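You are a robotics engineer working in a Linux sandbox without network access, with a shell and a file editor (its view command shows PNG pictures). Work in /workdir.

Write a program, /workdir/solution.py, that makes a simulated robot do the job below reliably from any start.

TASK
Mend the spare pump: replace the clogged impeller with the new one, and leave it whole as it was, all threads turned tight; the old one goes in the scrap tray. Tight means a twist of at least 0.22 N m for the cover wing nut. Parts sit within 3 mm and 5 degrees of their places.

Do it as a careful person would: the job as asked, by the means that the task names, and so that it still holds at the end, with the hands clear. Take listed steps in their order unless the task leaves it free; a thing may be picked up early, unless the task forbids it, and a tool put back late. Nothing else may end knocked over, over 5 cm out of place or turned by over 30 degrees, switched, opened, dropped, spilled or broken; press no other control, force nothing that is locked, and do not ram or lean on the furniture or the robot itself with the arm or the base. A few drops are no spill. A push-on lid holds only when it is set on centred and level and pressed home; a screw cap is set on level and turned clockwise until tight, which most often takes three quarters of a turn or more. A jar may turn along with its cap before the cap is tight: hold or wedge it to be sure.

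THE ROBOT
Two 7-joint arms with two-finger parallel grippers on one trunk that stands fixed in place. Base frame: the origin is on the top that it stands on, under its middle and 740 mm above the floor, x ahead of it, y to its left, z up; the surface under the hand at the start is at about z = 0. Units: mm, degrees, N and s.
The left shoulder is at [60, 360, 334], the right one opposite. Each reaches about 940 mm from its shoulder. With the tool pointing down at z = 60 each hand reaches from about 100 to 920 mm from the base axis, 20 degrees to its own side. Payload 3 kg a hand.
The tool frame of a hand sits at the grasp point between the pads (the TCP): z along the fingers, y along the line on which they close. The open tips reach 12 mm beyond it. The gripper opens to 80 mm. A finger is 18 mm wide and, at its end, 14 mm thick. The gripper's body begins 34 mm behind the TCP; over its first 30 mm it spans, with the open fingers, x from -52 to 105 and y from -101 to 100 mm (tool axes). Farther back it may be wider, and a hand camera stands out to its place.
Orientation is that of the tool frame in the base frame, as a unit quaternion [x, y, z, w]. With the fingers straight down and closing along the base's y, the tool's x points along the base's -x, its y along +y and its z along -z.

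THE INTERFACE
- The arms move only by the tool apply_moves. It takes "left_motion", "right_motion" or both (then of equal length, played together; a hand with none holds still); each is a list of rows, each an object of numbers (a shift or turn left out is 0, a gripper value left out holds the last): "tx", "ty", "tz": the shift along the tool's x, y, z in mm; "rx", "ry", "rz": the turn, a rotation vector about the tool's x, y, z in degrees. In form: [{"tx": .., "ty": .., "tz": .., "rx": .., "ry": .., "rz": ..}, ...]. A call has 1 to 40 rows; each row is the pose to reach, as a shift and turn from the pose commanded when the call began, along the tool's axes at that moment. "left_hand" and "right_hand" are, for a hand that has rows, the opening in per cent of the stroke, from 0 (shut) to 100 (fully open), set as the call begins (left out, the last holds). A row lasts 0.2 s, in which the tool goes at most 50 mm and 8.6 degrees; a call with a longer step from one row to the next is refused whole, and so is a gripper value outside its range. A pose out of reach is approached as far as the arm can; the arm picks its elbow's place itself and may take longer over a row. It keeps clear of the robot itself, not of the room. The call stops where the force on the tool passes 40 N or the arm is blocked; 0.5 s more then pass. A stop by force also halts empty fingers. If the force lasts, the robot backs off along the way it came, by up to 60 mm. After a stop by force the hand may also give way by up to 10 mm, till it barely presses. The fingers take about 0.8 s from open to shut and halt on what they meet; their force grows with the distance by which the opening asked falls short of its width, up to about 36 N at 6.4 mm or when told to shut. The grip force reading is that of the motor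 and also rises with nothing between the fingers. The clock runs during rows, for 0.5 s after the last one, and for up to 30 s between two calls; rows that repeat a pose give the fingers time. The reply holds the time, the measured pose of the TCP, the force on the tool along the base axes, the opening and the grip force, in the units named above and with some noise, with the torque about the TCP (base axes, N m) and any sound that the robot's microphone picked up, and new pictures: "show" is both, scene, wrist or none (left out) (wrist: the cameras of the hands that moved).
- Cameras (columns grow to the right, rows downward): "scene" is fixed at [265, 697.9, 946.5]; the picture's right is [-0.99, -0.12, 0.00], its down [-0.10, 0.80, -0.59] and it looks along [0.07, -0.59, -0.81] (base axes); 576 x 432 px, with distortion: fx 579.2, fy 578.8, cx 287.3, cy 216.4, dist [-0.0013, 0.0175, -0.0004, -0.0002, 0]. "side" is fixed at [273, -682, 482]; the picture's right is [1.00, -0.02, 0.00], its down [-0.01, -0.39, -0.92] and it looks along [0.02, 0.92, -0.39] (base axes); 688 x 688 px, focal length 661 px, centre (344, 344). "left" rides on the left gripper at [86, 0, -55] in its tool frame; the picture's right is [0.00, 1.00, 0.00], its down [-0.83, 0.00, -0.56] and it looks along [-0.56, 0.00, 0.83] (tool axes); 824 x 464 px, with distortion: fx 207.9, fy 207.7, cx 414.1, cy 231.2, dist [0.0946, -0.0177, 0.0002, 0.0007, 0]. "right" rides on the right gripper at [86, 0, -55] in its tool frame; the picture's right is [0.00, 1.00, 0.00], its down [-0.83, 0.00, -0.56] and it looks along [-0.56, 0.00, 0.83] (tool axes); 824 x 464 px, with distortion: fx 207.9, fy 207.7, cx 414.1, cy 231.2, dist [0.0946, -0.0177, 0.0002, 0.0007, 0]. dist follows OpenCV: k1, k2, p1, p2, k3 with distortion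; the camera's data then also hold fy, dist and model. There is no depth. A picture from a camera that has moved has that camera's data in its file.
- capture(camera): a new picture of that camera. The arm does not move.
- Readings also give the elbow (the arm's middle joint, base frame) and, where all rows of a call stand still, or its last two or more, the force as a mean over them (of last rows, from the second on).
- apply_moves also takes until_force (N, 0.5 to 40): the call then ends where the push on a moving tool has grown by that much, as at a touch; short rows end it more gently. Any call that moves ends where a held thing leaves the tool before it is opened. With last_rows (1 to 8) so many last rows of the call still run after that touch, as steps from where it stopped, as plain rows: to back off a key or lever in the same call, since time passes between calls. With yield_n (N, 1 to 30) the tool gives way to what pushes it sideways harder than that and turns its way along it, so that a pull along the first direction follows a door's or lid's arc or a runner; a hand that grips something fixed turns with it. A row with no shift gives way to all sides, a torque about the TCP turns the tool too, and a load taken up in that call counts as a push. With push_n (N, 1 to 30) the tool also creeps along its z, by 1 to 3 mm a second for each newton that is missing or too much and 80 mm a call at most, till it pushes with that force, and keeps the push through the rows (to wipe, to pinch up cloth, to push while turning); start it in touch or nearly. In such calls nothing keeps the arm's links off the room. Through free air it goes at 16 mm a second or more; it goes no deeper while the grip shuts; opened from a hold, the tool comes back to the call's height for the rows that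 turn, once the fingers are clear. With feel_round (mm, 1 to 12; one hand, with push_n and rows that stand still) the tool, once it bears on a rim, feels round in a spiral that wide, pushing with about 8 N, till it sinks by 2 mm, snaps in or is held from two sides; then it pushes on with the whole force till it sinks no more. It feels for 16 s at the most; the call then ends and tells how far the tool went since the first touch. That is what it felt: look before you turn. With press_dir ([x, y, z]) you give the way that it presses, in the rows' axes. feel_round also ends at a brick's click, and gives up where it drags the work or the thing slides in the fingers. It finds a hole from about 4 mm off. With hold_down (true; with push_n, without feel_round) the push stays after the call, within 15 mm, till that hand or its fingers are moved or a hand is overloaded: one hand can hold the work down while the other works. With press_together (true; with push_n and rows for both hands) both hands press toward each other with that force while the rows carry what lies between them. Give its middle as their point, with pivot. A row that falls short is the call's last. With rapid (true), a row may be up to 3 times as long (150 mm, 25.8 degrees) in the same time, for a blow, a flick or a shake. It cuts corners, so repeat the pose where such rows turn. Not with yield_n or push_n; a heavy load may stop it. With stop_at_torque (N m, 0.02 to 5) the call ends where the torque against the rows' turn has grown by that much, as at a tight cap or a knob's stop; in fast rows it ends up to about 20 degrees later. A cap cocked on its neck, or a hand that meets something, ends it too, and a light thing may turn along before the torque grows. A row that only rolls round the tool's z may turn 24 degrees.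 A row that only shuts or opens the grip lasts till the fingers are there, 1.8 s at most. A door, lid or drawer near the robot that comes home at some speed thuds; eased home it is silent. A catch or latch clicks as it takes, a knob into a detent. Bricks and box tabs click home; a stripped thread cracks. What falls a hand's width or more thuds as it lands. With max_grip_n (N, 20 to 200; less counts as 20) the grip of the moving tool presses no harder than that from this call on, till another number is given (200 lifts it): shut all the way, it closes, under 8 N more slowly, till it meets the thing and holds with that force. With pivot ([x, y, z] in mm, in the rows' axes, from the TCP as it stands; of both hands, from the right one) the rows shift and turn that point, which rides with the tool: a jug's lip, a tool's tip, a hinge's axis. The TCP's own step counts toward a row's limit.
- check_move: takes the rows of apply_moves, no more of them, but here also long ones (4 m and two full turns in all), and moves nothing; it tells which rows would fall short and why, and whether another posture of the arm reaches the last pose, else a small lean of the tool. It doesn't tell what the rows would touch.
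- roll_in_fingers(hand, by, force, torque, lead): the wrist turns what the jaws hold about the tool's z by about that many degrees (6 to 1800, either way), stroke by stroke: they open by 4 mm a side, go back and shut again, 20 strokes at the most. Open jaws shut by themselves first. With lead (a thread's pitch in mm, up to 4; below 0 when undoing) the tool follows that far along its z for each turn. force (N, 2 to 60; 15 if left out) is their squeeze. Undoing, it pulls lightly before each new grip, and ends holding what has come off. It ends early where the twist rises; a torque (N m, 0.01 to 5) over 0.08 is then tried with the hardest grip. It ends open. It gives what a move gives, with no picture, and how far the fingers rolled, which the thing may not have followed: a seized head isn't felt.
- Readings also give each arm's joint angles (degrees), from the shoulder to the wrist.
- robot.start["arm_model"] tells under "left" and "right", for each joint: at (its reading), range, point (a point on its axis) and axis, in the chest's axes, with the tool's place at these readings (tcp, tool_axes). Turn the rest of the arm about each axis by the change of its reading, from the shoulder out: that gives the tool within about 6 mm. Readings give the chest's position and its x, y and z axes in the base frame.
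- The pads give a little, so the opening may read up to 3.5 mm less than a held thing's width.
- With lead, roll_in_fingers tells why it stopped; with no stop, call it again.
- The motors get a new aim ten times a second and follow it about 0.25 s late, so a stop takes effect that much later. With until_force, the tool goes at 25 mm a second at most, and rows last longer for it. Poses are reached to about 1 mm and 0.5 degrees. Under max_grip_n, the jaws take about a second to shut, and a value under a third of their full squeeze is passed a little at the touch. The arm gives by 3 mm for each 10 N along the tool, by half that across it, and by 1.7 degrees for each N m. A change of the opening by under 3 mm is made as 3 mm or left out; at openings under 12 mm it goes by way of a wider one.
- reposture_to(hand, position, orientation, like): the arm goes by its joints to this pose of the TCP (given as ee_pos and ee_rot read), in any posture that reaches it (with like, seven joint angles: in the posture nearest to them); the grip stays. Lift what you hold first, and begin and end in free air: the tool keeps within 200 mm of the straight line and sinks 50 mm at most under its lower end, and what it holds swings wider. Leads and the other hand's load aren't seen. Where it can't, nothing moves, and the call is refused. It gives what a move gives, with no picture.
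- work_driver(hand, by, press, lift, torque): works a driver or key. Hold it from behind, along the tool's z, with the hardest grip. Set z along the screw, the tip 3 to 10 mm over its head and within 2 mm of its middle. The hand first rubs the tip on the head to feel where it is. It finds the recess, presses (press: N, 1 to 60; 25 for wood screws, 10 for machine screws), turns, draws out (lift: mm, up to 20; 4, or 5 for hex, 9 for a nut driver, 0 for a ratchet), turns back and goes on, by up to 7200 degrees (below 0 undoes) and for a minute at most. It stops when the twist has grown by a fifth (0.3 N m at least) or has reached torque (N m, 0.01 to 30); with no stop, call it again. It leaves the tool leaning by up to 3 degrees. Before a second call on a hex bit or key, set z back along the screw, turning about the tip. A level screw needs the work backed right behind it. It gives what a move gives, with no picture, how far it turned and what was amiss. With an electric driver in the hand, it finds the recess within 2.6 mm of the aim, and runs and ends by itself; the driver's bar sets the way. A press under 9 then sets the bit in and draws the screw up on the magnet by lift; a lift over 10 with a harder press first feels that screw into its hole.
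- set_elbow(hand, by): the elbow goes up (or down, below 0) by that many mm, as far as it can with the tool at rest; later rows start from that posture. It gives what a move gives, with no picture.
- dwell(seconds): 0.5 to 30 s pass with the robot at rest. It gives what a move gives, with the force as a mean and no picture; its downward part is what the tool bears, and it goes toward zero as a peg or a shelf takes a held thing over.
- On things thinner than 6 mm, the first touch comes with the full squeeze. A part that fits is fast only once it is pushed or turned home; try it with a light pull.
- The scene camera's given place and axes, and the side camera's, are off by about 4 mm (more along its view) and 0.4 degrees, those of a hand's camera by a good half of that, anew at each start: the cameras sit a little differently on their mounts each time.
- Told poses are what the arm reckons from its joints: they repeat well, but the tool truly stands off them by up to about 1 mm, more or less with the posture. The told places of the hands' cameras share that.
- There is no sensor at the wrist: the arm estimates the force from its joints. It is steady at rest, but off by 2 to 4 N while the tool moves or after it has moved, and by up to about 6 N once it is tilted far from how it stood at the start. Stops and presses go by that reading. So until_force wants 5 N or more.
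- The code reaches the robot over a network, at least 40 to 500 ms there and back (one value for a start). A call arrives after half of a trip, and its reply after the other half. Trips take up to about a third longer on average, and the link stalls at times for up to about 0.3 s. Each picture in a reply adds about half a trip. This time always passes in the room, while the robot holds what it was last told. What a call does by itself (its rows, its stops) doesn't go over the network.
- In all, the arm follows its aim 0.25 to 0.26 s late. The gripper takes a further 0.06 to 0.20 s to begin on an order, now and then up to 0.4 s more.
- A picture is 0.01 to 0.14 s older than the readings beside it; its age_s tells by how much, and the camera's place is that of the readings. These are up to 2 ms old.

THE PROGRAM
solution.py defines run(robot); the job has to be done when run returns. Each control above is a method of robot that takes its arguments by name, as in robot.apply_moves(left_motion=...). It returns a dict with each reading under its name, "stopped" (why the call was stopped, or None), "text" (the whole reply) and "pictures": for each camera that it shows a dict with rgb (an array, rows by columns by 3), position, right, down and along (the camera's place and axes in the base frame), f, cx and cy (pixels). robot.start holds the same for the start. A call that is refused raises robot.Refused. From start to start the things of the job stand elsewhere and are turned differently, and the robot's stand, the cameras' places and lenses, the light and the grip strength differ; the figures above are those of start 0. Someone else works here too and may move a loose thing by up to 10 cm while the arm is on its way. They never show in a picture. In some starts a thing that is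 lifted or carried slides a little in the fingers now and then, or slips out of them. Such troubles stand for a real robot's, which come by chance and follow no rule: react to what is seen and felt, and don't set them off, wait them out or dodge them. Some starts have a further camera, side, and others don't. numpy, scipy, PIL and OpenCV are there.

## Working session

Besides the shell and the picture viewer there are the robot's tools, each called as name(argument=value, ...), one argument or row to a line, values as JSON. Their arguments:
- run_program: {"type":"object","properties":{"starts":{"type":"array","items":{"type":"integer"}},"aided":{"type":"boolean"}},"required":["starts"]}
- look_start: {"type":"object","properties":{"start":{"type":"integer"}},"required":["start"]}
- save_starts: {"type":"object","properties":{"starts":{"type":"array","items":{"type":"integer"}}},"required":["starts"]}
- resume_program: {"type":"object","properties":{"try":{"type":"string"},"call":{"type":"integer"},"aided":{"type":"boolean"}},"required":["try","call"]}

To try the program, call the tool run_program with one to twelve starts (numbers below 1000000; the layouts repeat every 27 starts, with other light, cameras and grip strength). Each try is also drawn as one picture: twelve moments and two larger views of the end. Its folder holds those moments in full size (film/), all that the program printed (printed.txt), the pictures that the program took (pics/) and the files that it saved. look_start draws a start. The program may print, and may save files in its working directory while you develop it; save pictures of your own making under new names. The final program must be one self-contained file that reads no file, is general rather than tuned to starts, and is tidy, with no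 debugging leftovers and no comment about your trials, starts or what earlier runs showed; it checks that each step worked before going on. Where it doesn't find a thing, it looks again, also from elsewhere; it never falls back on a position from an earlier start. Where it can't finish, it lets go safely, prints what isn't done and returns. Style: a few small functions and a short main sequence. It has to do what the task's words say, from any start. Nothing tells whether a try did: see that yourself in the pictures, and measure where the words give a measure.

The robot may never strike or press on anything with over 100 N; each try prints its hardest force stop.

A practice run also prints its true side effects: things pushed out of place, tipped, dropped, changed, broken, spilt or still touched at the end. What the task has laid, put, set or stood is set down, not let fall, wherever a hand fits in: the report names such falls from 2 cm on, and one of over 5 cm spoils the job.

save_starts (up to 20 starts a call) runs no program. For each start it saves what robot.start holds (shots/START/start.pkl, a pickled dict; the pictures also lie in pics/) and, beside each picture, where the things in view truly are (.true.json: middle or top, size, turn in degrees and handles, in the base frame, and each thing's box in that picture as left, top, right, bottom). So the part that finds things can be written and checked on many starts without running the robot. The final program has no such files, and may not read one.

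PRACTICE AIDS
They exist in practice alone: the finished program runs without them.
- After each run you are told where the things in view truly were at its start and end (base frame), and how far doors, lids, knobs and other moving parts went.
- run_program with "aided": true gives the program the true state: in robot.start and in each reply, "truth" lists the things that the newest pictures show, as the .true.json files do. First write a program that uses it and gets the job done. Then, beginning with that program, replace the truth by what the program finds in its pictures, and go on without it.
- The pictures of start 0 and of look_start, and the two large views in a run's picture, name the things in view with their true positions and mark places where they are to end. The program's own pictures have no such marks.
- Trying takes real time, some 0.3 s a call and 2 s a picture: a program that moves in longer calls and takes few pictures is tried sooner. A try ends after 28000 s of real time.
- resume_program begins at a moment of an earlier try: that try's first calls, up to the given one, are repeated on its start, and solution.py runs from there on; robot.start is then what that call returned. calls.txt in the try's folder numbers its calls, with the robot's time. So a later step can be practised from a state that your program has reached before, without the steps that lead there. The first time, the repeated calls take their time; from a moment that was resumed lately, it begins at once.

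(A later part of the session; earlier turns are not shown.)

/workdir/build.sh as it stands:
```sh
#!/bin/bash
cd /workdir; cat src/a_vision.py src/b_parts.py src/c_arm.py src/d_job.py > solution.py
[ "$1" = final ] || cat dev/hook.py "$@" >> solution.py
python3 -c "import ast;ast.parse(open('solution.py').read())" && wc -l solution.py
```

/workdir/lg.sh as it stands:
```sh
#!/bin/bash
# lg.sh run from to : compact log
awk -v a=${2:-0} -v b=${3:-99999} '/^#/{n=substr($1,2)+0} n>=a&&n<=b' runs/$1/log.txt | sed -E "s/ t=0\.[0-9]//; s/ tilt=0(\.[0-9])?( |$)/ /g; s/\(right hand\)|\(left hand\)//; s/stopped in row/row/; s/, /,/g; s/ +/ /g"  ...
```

View /workdir/v/a.png

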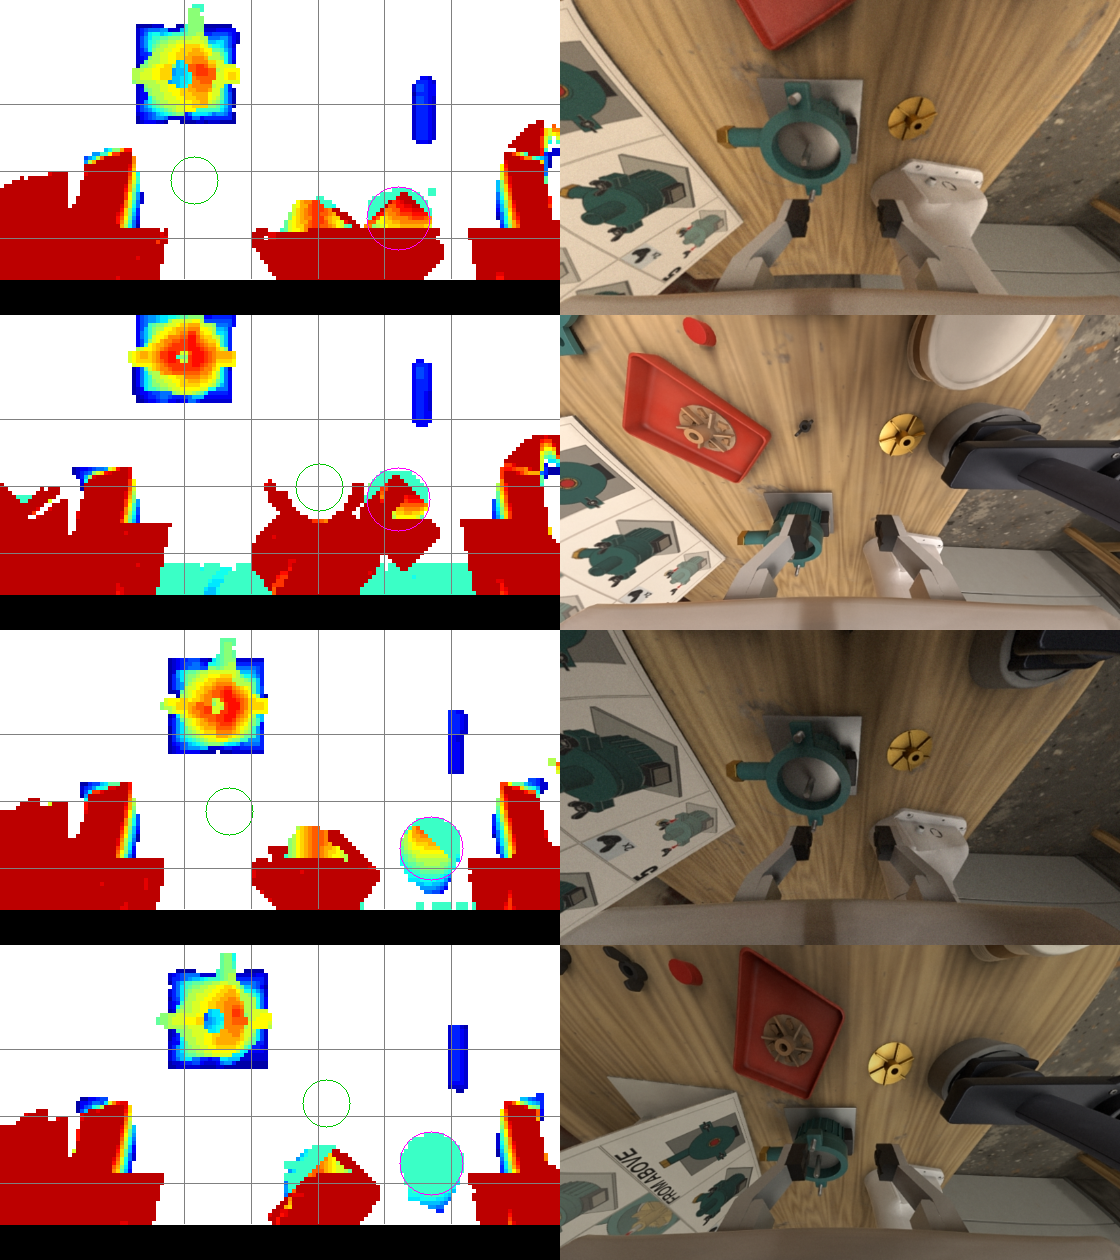

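```bash
cd /workdir; for r in 029_start122 029_start129 028_start116; do W=150 ./lg.sh $r 300 9999 | grep -E "^#.*look>look|FIT wing|MOVED cover wing|SAY" | grep -B12 -m1 "has slid" | head -8; echo; done; grep -h -B1 "FIT wing nut" runs/02[589]_*/log.txt | awk '/^#/{h=($0~/gap=1[56]\./)} /FIT wing nut/&&h&&/n=0/{print $4}' | sed 's/q=//' | sort -n | awk '{a[NR]=$1} END{print NR; for(p=0;p<=10;p++) printf "%s ", a[int(1+(NR-1)*p/10)]; print ""}'
```

```text
 FIT wing nut q=0.96 n=0 at [ 419.3 -199.3 0. ] yaw=89.7 err=[-0.7 0.7 0. ] eyaw=-0 
#336 600.4 close_on>look>look p=[419.9,-199.9,13.5] y=90.0 F=[-0.7,-0.6,0.6] Mz=0.05 gap=48.1 
 FIT wing nut q=0.95 n=0 at [ 419.5 -199.6 0. ] yaw=89.8 err=[-0.5 0.4 0. ] eyaw=-0 
 MOVED cover wing nut [ 418. -200. 298.] y90 t0 -> [195. 218. 297.] y-177 t0 z[286.0,308.0] | hand [-1. 0.1 -2.1] y0 -> [-1.1 0.1 -2.9] y8
#343 612.8 watch_pump>look>look p=[193.7,218.7,145.2] y=175.1 F=[-0.4,-0.7,-1.8] Mz=0.02 gap=15.9 
 FIT wing nut q=0.27 POOR n=0 at [193.4 218.4 131.7] yaw=174.9 err=[-0.6 0.4 0.7] eyaw=-9 
 FIT wing nut q=0.58 POOR n=54 at [193.4 218.4 131.7] yaw=174.9 err=[-0.6 0.4 0.7] eyaw=-9 
#348 625.0 set_down>look>look p=[420.7,-200.1,58.5] y=90.2 F=[0.6,-0.2,-1.0] Mz=0.04 gap=15.9 

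 FIT wing nut q=0.96 n=0 at [ 420.9 -180.7 0. ] yaw=89.2 err=[-0.1 -0.7 0. ] eyaw=-1 
#307 644.0 close_on>look>look p=[420.7,-179.8,13.1] y=89.4 F=[1.3,-1.4,2.3] Mz=0.26 gap=48.1 
 FIT wing nut q=0.93 n=0 at [ 420.7 -180.5 0. ] yaw=89.3 err=[-0.3 -0.5 0. ] eyaw=-1 
 MOVED cover wing nut [247. 267. 297.] y-5 t1 -> [246. 269. 143.] y5 t1 z[132.0,155.0] | hand [ 0.1 0.1 -1.3] y180 -> [ 0.2 -0.7 -2. ] y-170
#315 660.8 watch_pump>look>look p=[246.1,268.3,145.3] y=175.0 F=[0.2,-0.4,1.2] Mz=0.12 gap=15.8 
 FIT wing nut q=0.48 POOR n=0 at [246. 268.6 131.6] yaw=174.6 err=[ 0. -0.4 -0.4] eyaw=-10 tilt=1
 FIT wing nut q=0.59 POOR n=54 at [246. 268.6 131.6] yaw=174.6 err=[ 0. -0.4 -0.4] eyaw=-10 tilt=1
#320 674.8 set_down>look>look p=[420.1,-180.0,58.9] y=90.0 F=[-1.5,-0.4,1.4] Mz=0.08 gap=15.6 

 MOVED cover wing nut [ 400. -140. 179.] y-89 t0 -> [297. 133. 178.] y-22 t0 z[167.0,189.0] | hand [ 0.4 -0.3 -1.7] y-180 -> [ 0.4 -0.6 -2. ] y163
 MOVED cover wing nut [297. 133. 178.] y-22 t0 -> [294. 132. 142.] y-28 t0 z[131.0,153.0] | hand [ 0.4 -0.6 -2. ] y163 -> [ 0.4 -0.2 -2.1] y157
#408 710.2 watch_pump>look>look p=[294.6,131.7,144.4] y=174.7 F=[-1.0,0.0,0.9] Mz=0.09 gap=15.0 
 FIT wing nut q=0.51 POOR n=0 at [294.3 131.6 131.4] yaw=175.1 err=[-0.7 -0.4 0.4] eyaw=23 
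 FIT wing nut q=0.73 n=54 at [295. 131.7 130.9] yaw=151.1 tilt=4.7 err=[-0. -0.3 -0.1] eyaw=-1 
 MOVED cover wing nut [294. 132. 178.] y-28 t0 -> [201. 82. 178.] y-143 t4 z[165.0,191.0] | hand [ 0.6 -0.3 -2. ] y157 -> [ 0.2 0.2 -2.1] y157
#413 720.7 set_down>look>look p=[201.4,81.1,58.7] y=60.3 t=4.5 F=[-2.6,0.1,0.1] Mz=0.08 gap=15.0 
 FIT wing nut q=0.71 n=0 at [201.4 80.8 45.2] yaw=37.0 err=[ 0.4 -0.2 1.2] eyaw=-0 tilt=4 !!

71
0.32 0.52 0.76 0.81 0.83 0.85 0.86 0.87 0.90 0.92 0.94 
```

```bash
cd /workdir && ./build.sh && wc -l solution.py src/*.py && cat src/a_vision.py
```

```text
1236 solution.py
  1236 solution.py
   359 src/a_vision.py
    44 src/b_parts.py
   131 src/c_arm.py
   613 src/d_job.py
  2383 total
"""Mends the spare pump: takes it apart, swaps the impeller and builds it up again.

Every part is a small solid model whose edges are fitted to the pictures of a hand camera.
Lengths are in mm and angles in degrees, in the base frame; a yaw turns anticlockwise seen from above.
"""
from functools import cached_property

import cv2
import numpy as np
from scipy import ndimage
from scipy.spatial.transform import Rotation


# ---------------------------------------------------------------- solids

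def spin(vector):
    return Rotation.from_rotvec(vector, degrees=True).as_matrix()


def turn(yaw):
    return spin([0, 0, yaw])


def attitude(yaw, lean=0):
    """Axes of a hand that leans round the line on which its fingers close."""
    return turn(yaw) @ spin([0, lean, 0])


def up(z):
    return np.array([0.0, 0.0, z])


def fold(angle, near, period):
    """The angle, shifted by whole periods to lie nearest to another."""
    return near + (angle - near + period / 2) % period - period / 2


def grid(*ranges):
    return np.stack(np.meshgrid(*ranges, indexing='ij'), -1).astype(float)


def line(a, b):
    return np.linspace(a, b, int(np.clip(np.linalg.norm(b - a) / 2, 1, 25)) + 1)


class Tube:
    """Upright cylinder, hollow if it has a bore. Only sharp solids have edges to look for."""

    def __init__(self, radius, z0, z1, bore=0.0, at=(0, 0), sharp=True):
        self.radius, self.z0, self.z1, self.bore, self.sharp = radius, z0, z1, bore, sharp
        self.at = np.array([*at, 0.0])

    def holds(self, points, margin):
        r = np.hypot(points[..., 0] - self.at[0], points[..., 1] - self.at[1])
        return ((r < self.radius + margin) & (r >= self.bore - margin * (self.bore > 0))
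                & (points[..., 2] > self.z0 - margin) & (points[..., 2] < self.z1 + margin))

    def edges(self, eye):
        curves = []
        for r in filter(None, (self.radius, self.bore)):
            a = np.linspace(0, 2 * np.pi, int(np.clip(3 * r, 20, 90)))
            curves += [self.at + up(z) + r * np.c_[np.cos(a), np.sin(a), 0 * a] for z in (self.z0, self.z1)]
        x, y, _ = eye - self.at
        if np.hypot(x, y) > 1.2 * self.radius:
            for a in np.arctan2(y, x) + np.arccos(self.radius / np.hypot(x, y)) * np.array([-1, 1]):
                foot = self.at + self.radius * np.array([np.cos(a), np.sin(a), 0])
                curves.append(line(foot + up(self.z0), foot + up(self.z1)))
        return curves


class Plate:
    """Convex outline (x, z; anticlockwise), thickened along y and turned about the origin."""

    def __init__(self, outline, y, yaw=0, sharp=True):
        self.outline, self.y, self.axes, self.sharp = np.array(outline, float), sorted(y), turn(yaw), sharp
        sides = np.roll(self.outline, -1, 0) - self.outline
        self.out = sides[:, ::-1] * [1, -1] / np.linalg.norm(sides, axis=1, keepdims=True)

    def holds(self, points, margin):
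        p = points @ self.axes
        inside = (p[..., 1] > self.y[0] - margin) & (p[..., 1] < self.y[1] + margin)
        inside[inside] = (p[inside][:, ::2] @ self.out.T < (self.outline * self.out).sum(1) + margin).all(1)
        return inside

    def edges(self, eye):
        front, back = (np.insert(self.outline, 1, y, axis=1) @ self.axes.T for y in self.y)
        pairs = [*zip(front, back), *zip(front, np.roll(front, 1, 0)), *zip(back, np.roll(back, 1, 0))]
        return [line(a, b) for a, b in pairs]


def box(x, y, z, yaw=0, sharp=True):
    return Plate([(x[0], z[0]), (x[1], z[0]), (x[1], z[1]), (x[0], z[1])], y, yaw, sharp)


class Thing:
    """Solids at a pose."""

    def __init__(self, shape, pos=(0, 0, 0), axes=np.eye(3)):
        self.shape, self.pos, self.axes = shape, np.array(pos, float), axes

    @property
    def yaw(self):
        return np.degrees(np.arctan2(self.axes[1, 0], self.axes[0, 0]))

    @property
    def tilt(self):
        return np.degrees(np.arccos(np.clip(self.axes[2, 2], -1, 1)))

    def world(self, points):
        return points @ self.axes.T + self.pos

    def local(self, points):
        return (points - self.pos) @ self.axes

    def holds(self, points, margin=0.0):
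        local = self.local(points)
        return np.any([solid.holds(local, margin) for solid in self.shape], 0)

    def outline(self):
        return self.world(np.vstack([curve for solid in self.shape if solid.sharp for curve in solid.edges(up(1))]))

    def edges(self, view, others):
        """Middles and directions of the pieces of edge that the view can see, in the thing's frame."""
        points, ways = [], []
        for solid in filter(lambda s: s.sharp, self.shape):
            curves = solid.edges(self.local(view.eye))
            middle = np.vstack([(c[1:] + c[:-1]) / 2 for c in curves])
            way = np.vstack([np.diff(c, axis=0) for c in curves])
            free = ~np.any([s.holds(middle, 0.3) & (s is not solid) for s in self.shape], 0)
            points.append(middle[free])
            ways.append(way[free] / np.linalg.norm(way[free], axis=1, keepdims=True))
        points, ways = np.vstack(points), np.vstack(ways)
        world = self.world(points)
        rays = world[:, None] + (view.eye - world)[:, None] * np.linspace(0.06, 0.9, 50)[:, None] ** 2
        keep = view.sees(world) & ~self.holds(rays, -0.25).any(1)
        for other in (view.hand, *others):
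            keep[keep] = ~other.holds(rays[keep], 1.0).any(1)
        return points[keep], ways[keep]


def fingers(gap):
    return [box((-10, 10), (side * (gap / 2 + inner), side * (gap / 2 + outer)), z) for side in (1, -1)
            for inner, outer, z in ((0, 15, (-12, 8)), (0, 22, (8, 18)), (4, 29, (18, 34)))]


PALM = [box((-32, 32), (-102, 102), (34, 150))]
BRACKETS = [box((-108, -32), (-18, 18), (34, 110)), box((32, 54), (-30, 30), (40, 110))]


# ---------------------------------------------------------------- seeing

def sample(image, uv):
    flat = uv.reshape(-1, 2).astype(np.float32)
    values = cv2.remap(image, np.resize(flat, (len(flat) // 1000 + 1, 1000, 2)), None, cv2.INTER_LINEAR)
    return values.reshape(-1, *image.shape[2:])[:len(flat)].reshape(uv.shape[:-1] + image.shape[2:])


class Camera:
    """What is learnt about a hand camera: how far it sits off its told pose, and how it shows the bench."""

    def __init__(self):
        self.mount, self.wood = np.zeros(6), None


class View:
    """A picture from a hand camera. The hand's frame is upright, with the camera toward its -x."""

    def __init__(self, picture, camera, hand):
        self.picture, self.camera, self.hand = picture, camera, hand
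        self.told = np.array([picture[k] for k in ('right', 'down', 'along')])
        self.image = cv2.GaussianBlur(picture['rgb'].astype(np.float32) / 255, (0, 0), 0.6)
        if camera.wood is None:
            bench = grid(range(100, 500, 10), range(-350, 350, 10), [0])
            camera.wood = np.median(sample(self.image, self.project(bench[self.sees(bench)])), 0)

    @property
    def eye(self):
        return self.picture['position'] + self.camera.mount[:3] @ self.told

    def local(self, points):
        return (points - self.eye) @ (spin(self.camera.mount[3:]) @ self.told).T

    def project(self, points):
        p, lens = self.local(points), self.picture
        x, y = (p[..., k] / np.maximum(p[..., 2], 1) for k in (0, 1))
        k1, k2, p1, p2, k3 = lens['dist']
        r2 = np.minimum(x * x + y * y, 4.5)
        gain = 1 + r2 * (k1 + r2 * (k2 + r2 * k3))
        return np.stack([lens['cx'] + lens['f'] * (x * gain + 2 * p1 * x * y + p2 * (r2 + 2 * x * x)),
                         lens['cy'] + lens['fy'] * (y * gain + 2 * p2 * x * y + p1 * (r2 + 2 * y * y))], -1)

    def sees(self, points):
        uv = self.project(points)
        return ((uv > 4) & (uv < np.array(self.image.shape[1::-1]) - 5)).all(-1) & (self.local(points)[..., 2] > 20)

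    @cached_property
    def colours(self):
        """Masks of the colours that matter, judged against the bench's wood."""
        red, light, blue = np.moveaxis(np.log((self.image + 0.02) / (self.camera.wood + 0.02)), -1, 0)
        red, blue = red - light, blue - light
        rough = cv2.blur(np.abs(light - cv2.blur(light, (7, 7))), (9, 9)) > 0.04
        masks = {'wood': (np.abs(red) < 0.11) & (np.abs(blue) < 0.12) & (light > -0.9) & (light < 0.35),
                 'teal': (red < -0.3) & (blue > 0.1), 'red': red > 0.35, 'brass': (blue < -0.14) & (red < 0.3),
                 'black': (light < -0.7) & (blue > 0.13) & (red > -0.32),
                 'mud': (red > 0.02) & (red < 0.25) & (np.abs(blue) < 0.14) & rough}
        return {name: mask.astype(np.float32) for name, mask in masks.items()}

    @cached_property
    def unhidden(self):
        mask = np.ones(self.image.shape[:2], np.float32)
        for solid in self.hand.shape:
            points = Thing([solid], self.hand.pos, self.hand.axes).outline()
            uv = self.project(points[self.local(points)[:, 2] > 20])
            cv2.fillConvexPoly(mask, cv2.convexHull(uv.astype(np.int32)), 0)
        return cv2.erode(mask, np.ones((9, 9)))

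    def shows(self, colour, points):
        """For each point: whether it shows the colour, and whether it is in sight at all."""
        uv = self.project(points)
        seen = sample(self.unhidden, uv) * (self.local(points)[..., 2] > 20)
        return sample(self.colours[colour], uv) * seen, seen


def normals(view, points, ways):
    along = view.project(points + 0.5 * ways) - view.project(points)
    return along[:, ::-1] * [1, -1] / (np.linalg.norm(along, axis=1, keepdims=True) + 1e-9)


def slide(thing, view, others, span):
    """Shifts the thing over its top to where its edges meet the strongest ones in the picture."""
    points, ways = thing.edges(view, others)
    if len(points):
        points, shifts = thing.world(points), grid(*[np.linspace(-span, span, 19)] * 2, [0]).reshape(-1, 3)
        uv, normal = view.project(points + shifts[:, None]), normals(view, points, ways @ thing.axes.T)
        slope = np.linalg.norm(sample(view.image, uv + normal) - sample(view.image, uv - normal), axis=-1)
        thing.pos = thing.pos + shifts[np.sqrt(slope).mean(1).argmax()]


def match(view, points, ways, reach):
    """For each piece of edge: where the picture has an edge near it, across which way, and how clear."""
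    uv, normal = view.project(points), normals(view, points, ways)
    along = normal[:, ::-1] * [-1, 1]
    steps = np.arange(-2 * reach - 1.5, 2 * reach + 1.6, 0.5)
    strip = uv[:, None] + steps[:, None] * normal[:, None]
    profile = sum(sample(view.image, strip + k * along[:, None]) for k in (-1, 0, 1)) / 3
    slope = np.linalg.norm(profile[:, 2:] - profile[:, :-2], axis=-1)
    left, mid, right = slope[:, :-2], slope[:, 1:-1], slope[:, 2:]
    merit = np.sqrt(mid) * ((mid >= left) & (mid > right)) * np.exp(-0.5 * (steps[2:-2] / reach) ** 2)
    best = np.arange(len(uv)), merit.argmax(1)
    bend = np.minimum(left[best] - 2 * mid[best] + right[best], -1e-6)
    offset = steps[2:-2][best[1]] + 0.25 * np.clip((left[best] - right[best]) / bend, -1, 1)
    clear = np.clip((mid[best] / np.sqrt(profile.mean((1, 2)) + 1e-3) - 0.012) / 0.04, 0, 1) * (merit[best] > 0)
    return uv + offset[:, None] * normal, normal, clear


def fit(thing, views, slack, others=(), frame=np.eye(3), reaches=(4, 2, 1.2, 1), calibrate=False):
    """Moves the thing till its edges lie on those in the views, and returns the share of them that do.

    slack tells how freely it shifts along and turns about the axes of the frame; up to 0.1 it is only play,
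    which counts for the score and is then taken back.
    """
    pos, axes, camera = thing.pos, thing.axes, views[0].camera
    x = np.r_[np.zeros(6), camera.mount if calibrate else []]
    sigma = np.maximum(np.r_[slack, 2.5, 2.5, 5, 0.25, 0.25, 0.25][:len(x)], 0.003)

    def place(x):
        thing.pos, thing.axes = pos + frame @ x[:3], spin(frame @ x[3:6]) @ axes
        if calibrate:
            camera.mount = x[6:]

    def misses(x):
        place(x)
        return np.concatenate([((v.project(thing.world(p)) - uv) * normal).sum(1) for v, p, uv, normal, _ in found])

    for reach in reaches:
        place(x)
        pieces = [(view, *thing.edges(view, others)) for view in views]
        found = [(v, p, *match(v, thing.world(p), w @ thing.axes.T, reach)) for v, p, w in pieces if len(p) > 8]
        if not found:
            return 0.0
        clear = np.concatenate([f[-1] for f in found])
        for scale in (1.0, 0.5, 0.5):
            miss = misses(x)
            weight = np.sqrt(clear / (1 + (miss / (scale * reach)) ** 2))
            slopes = np.array([(misses(x + 0.01 * e) - miss) / 0.01 for e in np.eye(len(x))]).T
            x = x - np.linalg.lstsq(np.vstack([slopes * weight[:, None], np.diag(1 / sigma)]),
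                                    np.r_[miss * weight, x / sigma], rcond=None)[0]
    score = np.mean(clear * (np.abs(misses(x)) < 1.0))
    place(x * (sigma > 0.1))
    return score


def blobs(views, part, count=4):
    """The likeliest places on the bench for a part: patches of its colour and size with wood round them."""
    points = grid(np.arange(-40, 680, 2.5), np.arange(-640, 640, 2.5), [part.level])[:, :, 0]
    shown, seen = np.sum([view.shows(part.colour, points) for view in views], 0)
    share = shown / np.maximum(seen, 1)
    wood = np.max([view.shows('wood', points)[0] for view in views], 0)
    size = part.radius / 2.5
    heat = ndimage.gaussian_filter(share, 0.55 * size) - ndimage.gaussian_filter(share, 1.25 * size)
    peaks = heat == ndimage.maximum_filter(heat, int(2 * size) + 3)
    heat *= ndimage.gaussian_filter(wood, 1.5 * size + 8) ** 2
    peaks &= heat > 0.015
    return points[peaks][np.argsort(-heat[peaks])[:count]] - up(part.level)


def footprint(view, colour, place, height):
    """Middle, yaw and sides (the long one first) of a box of this colour and height at a place."""
    points = place + grid(range(-130, 131, 2), range(-130, 131, 2), [0])[:, :, 0]
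    foot, top = (ndimage.binary_fill_holes(view.shows(colour, points + up(z))[0] > 0.5) for z in (0, height))
    labels = ndimage.label(foot & top)[0]
    (x, y), sides, yaw = cv2.minAreaRect(points[labels == labels[65, 65]][:, :2].astype(np.float32))
    return np.array([x, y, 0]), yaw + 90 * (sides[1] > sides[0]), np.sort(sides)[::-1]


class Room:
    """Whatever stands on the bench: all space through which no view has seen the wood or the red tray."""
    CELL, CORNER, SIZE = 6, np.array([-60, -660, 9]), np.array([135, 221, 24])

    def __init__(self):
        self.cells = self.CORNER + self.CELL * grid(*map(range, self.SIZE))
        self.filled = np.ones(self.SIZE, bool)
        self.on_bench, self.from_tall = np.ones(self.SIZE[1], bool), np.zeros(self.SIZE[:2])

    def carve(self, view):
        cells = self.cells[self.filled]
        self.filled[self.filled] = view.shows('wood', cells)[0] + view.shows('red', cells)[0] < 0.7

    def survey(self, pump):
        """Takes any wide thing ahead of the robot, but for the pump, to be tall and to lean back."""
        foot, places = ndimage.binary_closing(self.filled[..., 0], iterations=2), self.cells[:, :, 0, :2]
        self.on_bench = ndimage.binary_opening(~foot, np.ones((20, 10))).any(0)
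        foot &= self.on_bench & (places[..., 0] > 300) & (np.linalg.norm(places - pump.pos[:2], axis=-1) > 110)
        tall = np.logical_or.accumulate(ndimage.binary_opening(foot, np.ones((10, 10))), 0)
        tall[-1] = True
        self.from_tall = ndimage.distance_transform_edt(~tall)

    def read(self, field, points):
        index = np.moveaxis((points - self.CORNER) / self.CELL, -1, 0)
        return self.CELL * ndimage.map_coordinates(field, index[:field.ndim], order=1, mode='nearest')

    def is_low(self, start, end):
        """Whether these ways of the hand keep away from all that is taller than the pump."""
        return self.read(self.from_tall, np.linspace(start, end, 12)).min(0) > 125

    def distances(self, things, spare):
        """A function that tells how far points lie from all that stands there, with these things and but for one."""
        filled = ndimage.binary_opening(self.filled, np.ones((2, 2, 1)))
        filled[~ndimage.binary_dilation(filled[..., 0] & self.on_bench, iterations=8), 11:] = False
        filled = ndimage.binary_propagation(filled & (self.cells[..., 2] < 75), mask=filled)
        filled[self.from_tall < 2] = True
        if spare.host == 'bench':
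            filled[np.linalg.norm(self.cells[:, :, 0, :2] - spare.pos[:2], axis=-1) < spare.radius + 12] = False
        for thing in things:
            index = np.round((thing.outline() - self.CORNER) / self.CELL).astype(int)
            filled[tuple(np.clip(index, 0, self.SIZE - 1).T)] = True
        filled = np.logical_or.accumulate(filled[..., ::-1], 2)[..., ::-1]
        field = ndimage.distance_transform_edt(~filled) - ndimage.distance_transform_edt(filled) - 0.5
        return lambda points: self.read(field, points)
```

```bash
cd /workdir && cat src/b_parts.py src/c_arm.py
```

```text
# ---------------------------------------------------------------- the things of the job

def cover_shape(z):
    lugs = [box((-11.9, 11.9), (50, 81.4), (z + 6, z + 14), yaw) for yaw in (0, 180)]
    return [Tube(55.75, z + 6, z + 14), Tube(18.9, z + 14, z + 51, 14.2)] + lugs


CASING = [Tube(55.75, 55, 86, 42.7), Tube(50, 4, 66, sharp=False), box((-73.8, 73.8), (-73.8, 73.8), (0, 7))] + [
    solid for yaw in (0, 180) for solid in (box((-11.1, 11.1), (50, 78.5), (71, 86), yaw),
                                            box((50, 105), (-15, 15), (57, 87), yaw, sharp=False),
                                            box((45, 72), (-24, 24), (15, 50), yaw, sharp=False))]
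OPEN_PUMP = CASING + [Tube(4.9, 66, 104.3), Tube(3.9, 86, 104.1, at=(0, 68)), Tube(3.9, 86, 104.1, at=(0, -68))]
CLOSED_PUMP = CASING + cover_shape(80)
WING = [(6.5, 0), (8, 0), (19.1, 13.4), (19.1, 18.3), (17.1, 22), (11, 22), (6.5, 11)]
NUT = [Tube(8.4, 0, 10.7, 4.1), Plate(WING, (-1.9, 1.9)), Plate(WING, (-1.9, 1.9), 180)]
IMPELLER = [Tube(35.9, 0, 3), Tube(10.9, 3, 29.9, 5.3)] + [
    box((10, 34.9), (-5.35, -2.85), (3, 11.6), yaw) for yaw in range(0, 360, 60)]
TRAY = [box((-long, long), (wide - 3, wide), (0, 27.5), yaw + half)
        for long, wide, yaw in ((74.5, 59.5, 0), (59.5, 74.5, 90)) for half in (0, 180)]


class Part(Thing):
    """A thing to be found: a patch of colour of some radius at some level, alike after a turn by its period.

    It is gripped at a height over its foot, where it has a width. On the pump its foot lies at its seat.
    Its host is the pump, 'bench' or 'hand', or None while its place is not known.
    """

    def __init__(self, name, shape, colour, radius, level, period, grip=0, width=0, snug=0, seat=(0, 0, 0)):
        super().__init__(shape)
        self.name, self.colour, self.radius, self.level, self.period = name, colour, radius, level, period
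        self.grip, self.width, self.snug, self.seat = grip, width, snug, np.array(seat, float)
        self.host = None

    @property
    def opening(self):
        """How wide the fingers open round the part: there is little room on the pump."""
        return self.snug if isinstance(self.host, Part) else max(self.snug, 48)

    def hold(self, axes):
        """Where a hand with these axes has to be to grip the part."""
        return self.pos + up(self.grip - 6 + 8 * abs(axes[2, 0])) + 6 * axes[:, 2]


# ---------------------------------------------------------------- moving

FLIP = np.diag([-1.0, 1.0, -1.0])
LOW, HIGH = 180, 300
STOWED = [-125, 30, 0, 85, 0, 65, 0]


class Trouble(Exception):
    """A step didn't work."""


class Arm:
    """Moves are reckoned from the measured pose, so that each one makes up for what the last fell short."""

    def __init__(self, robot, side):
        self.robot, self.side, self.state, self.camera = robot, side, robot.start, Camera()
        self.inward = 90 if side == 'right' else -90
        self.axes, self.heard = self.hand.axes, ''
        self.shoulder = np.array([60, -360 * np.sign(self.inward), 0])

    def read(self, name):
        return np.array(self.state[f'{self.side}_{name}'], float)

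    @property
    def hand(self):
        axes = Rotation.from_quat(self.read('ee_rot')).as_matrix() @ FLIP
        return Thing(fingers(self.read('finger_gap')) + PALM, self.read('ee_pos'), axes)

    def outward(self, place):
        """The level direction from the shoulder to a place."""
        way = (place - self.shoulder) * [1, 1, 0]
        return way / np.linalg.norm(way)

    def over(self, place, height):
        """The point at a height over a place, drawn in toward the shoulder where it would be out of reach."""
        excess = np.linalg.norm((place - self.shoulder)[:2]) - np.interp(height, (LOW, HIGH), (800, 760))
        return np.r_[place[:2], height] - max(excess, 0) * self.outward(place)

    def angles(self, axes):
        """Lean and yaw of an orientation, with the yaw counted as the wrist can turn."""
        lean = np.cross(up(1), axes[:, 2])
        lean *= Thing([], axes=axes).tilt / max(np.linalg.norm(lean), 1e-9)
        return lean + up(fold(Thing([], axes=spin(-lean) @ axes).yaw, self.inward, 360))

    def rows(self, poses):
        """Shifts and turns in the tool's axes that lead through the poses; turns count on past a half circle."""
        hand, rows = self.hand, [np.zeros(6)]
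        for pos, axes in poses:
            swing = Rotation.from_matrix(hand.axes.T @ axes).as_rotvec(degrees=True) @ FLIP
            if np.linalg.norm(swing - rows[-1][3:]) > 180:
                swing *= 1 - 360 / np.linalg.norm(swing)
            rows.append(np.r_[hand.local(pos) @ FLIP, swing])
        return rows[1:]

    def path(self, start, end, step=40):
        a, b = (np.r_[pos, self.angles(axes)] for pos, axes in (start, end))
        count = int(max(np.linalg.norm((b - a)[:3]) / step, np.linalg.norm((b - a)[3:]) / 8)) + 1
        return [(p[:3], spin([p[3], p[4], 0]) @ turn(p[5])) for p in np.linspace(a, b, count + 1)[1:]]

    def motion(self, rows):
        return {f'{self.side}_motion': [dict(zip(('tx', 'ty', 'tz', 'rx', 'ry', 'rz'), map(float, r))) for r in rows]}

    def reaches(self, *poses):
        here = (self.hand.pos, self.hand.axes)
        way = [p for a, b in zip((here, *poses), poses) for p in self.path(a, b, 100)[::-6][::-1]]
        return 'every row' in self.robot.check_move(**self.motion(self.rows(way)))['text']

    def play(self, rows, gap=None, **options):
        """Runs rows in the tool's axes; tells why they were stopped, if they were."""
        if gap is not None:
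            options[f'{self.side}_hand'] = float(gap / 0.8)
        self.state = self.robot.apply_moves(**self.motion(rows), **options)
        self.heard += self.state['text'].partition('heard:')[2].partition('\n')[0]
        if 'left the tool' in (self.state['stopped'] or ''):
            raise Trouble('a part slipped out of the fingers')
        return self.state['stopped']

    def go(self, pos, axes=None, within=4.0, gap=None):
        """Goes straight to a pose through free air; down among the things it feels its way."""
        axes = self.axes = self.axes if axes is None else axes
        start, idle = self.hand, self.read('force')
        guard = {'until_force': 12} if pos[2] < min(start.pos[2], LOW) - 10 else {}
        for step in (40, 40, 10, 40, 10):
            way = self.path((self.hand.pos, self.hand.axes), (pos, axes), step)
            gain = 0.5 if len(way) == 1 and np.linalg.norm(self.hand.pos - pos) < 2 else 1
            if self.play([gain * row for row in self.rows(way[:20] + way[:20][-1:] * (within < 1))], gap, **guard):
                raise Trouble(self.state['stopped'])
            force = self.read('force')[:2]
            if min(np.linalg.norm(force), np.linalg.norm(force - idle[:2])) > 11:
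                self.play(self.rows(self.path((self.hand.pos, self.hand.axes), (start.pos, start.axes))[:2]))
                raise Trouble('the hand has met something on its way')
            if len(way) <= 20 and np.linalg.norm(self.hand.pos - pos) < within:
                return
        if np.linalg.norm(self.hand.pos - pos) > within + 1:
            raise Trouble(f"the {self.side} arm can't reach {np.round(pos)}")

    def push(self, depth, force=6, step=2):
        """Goes down (or up, below 0) till the force has grown by so much; tells whether it did."""
        count = int(min(abs(depth) / step, 39)) + 1
        way = np.r_[up(-depth) @ self.hand.axes @ FLIP, 0, 0, 0]
        return bool(self.play([way * k / count for k in range(1, count + 1)], until_force=force))

    def roll(self, yaw, rise=0.0, rest=0, about=np.zeros(3)):
        """Turns the hand round its own axis, or round one through a point in its frame."""
        count, self.axes = int(abs(yaw) / 15) + 1, self.axes @ turn(yaw)
        shares = np.minimum(np.arange(1, count + rest + 1) / count, 1)
        return self.play([np.r_[(about - turn(k * yaw) @ about + up(k * rise)) @ FLIP, 0, 0, -k * yaw] for k in shares])

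    def snapped(self):
        """Whether the last that was heard of a push fit is that it went home."""
        return self.heard.rfind('snap') > self.heard.rfind('pop')

    def grip(self, gap):
        self.play([np.zeros(6)], gap)

    def look(self):
        self.play([np.zeros(6)], show='wrist')
        return View(self.state['pictures'][self.side], self.camera, self.hand)

    def stow(self):
        """Swings the arm out to its own side, away from the work."""
        model = self.robot.start['arm_model'][self.side]
        pos, axes = np.array(model['tcp'], float), np.array(model['tool_axes']).T
        for angle, at, axis, point in list(zip(STOWED, model['at'], model['axis'], model['point']))[::-1]:
            swing = spin(np.array(axis) * (angle - at))
            pos, axes = swing @ (pos - point) + point, swing @ axes
        self.state = self.robot.reposture_to(
            hand=self.side, position=(pos + self.robot.start['chest position']).tolist(),
            orientation=Rotation.from_matrix(axes).as_quat().tolist(), like=STOWED)
```

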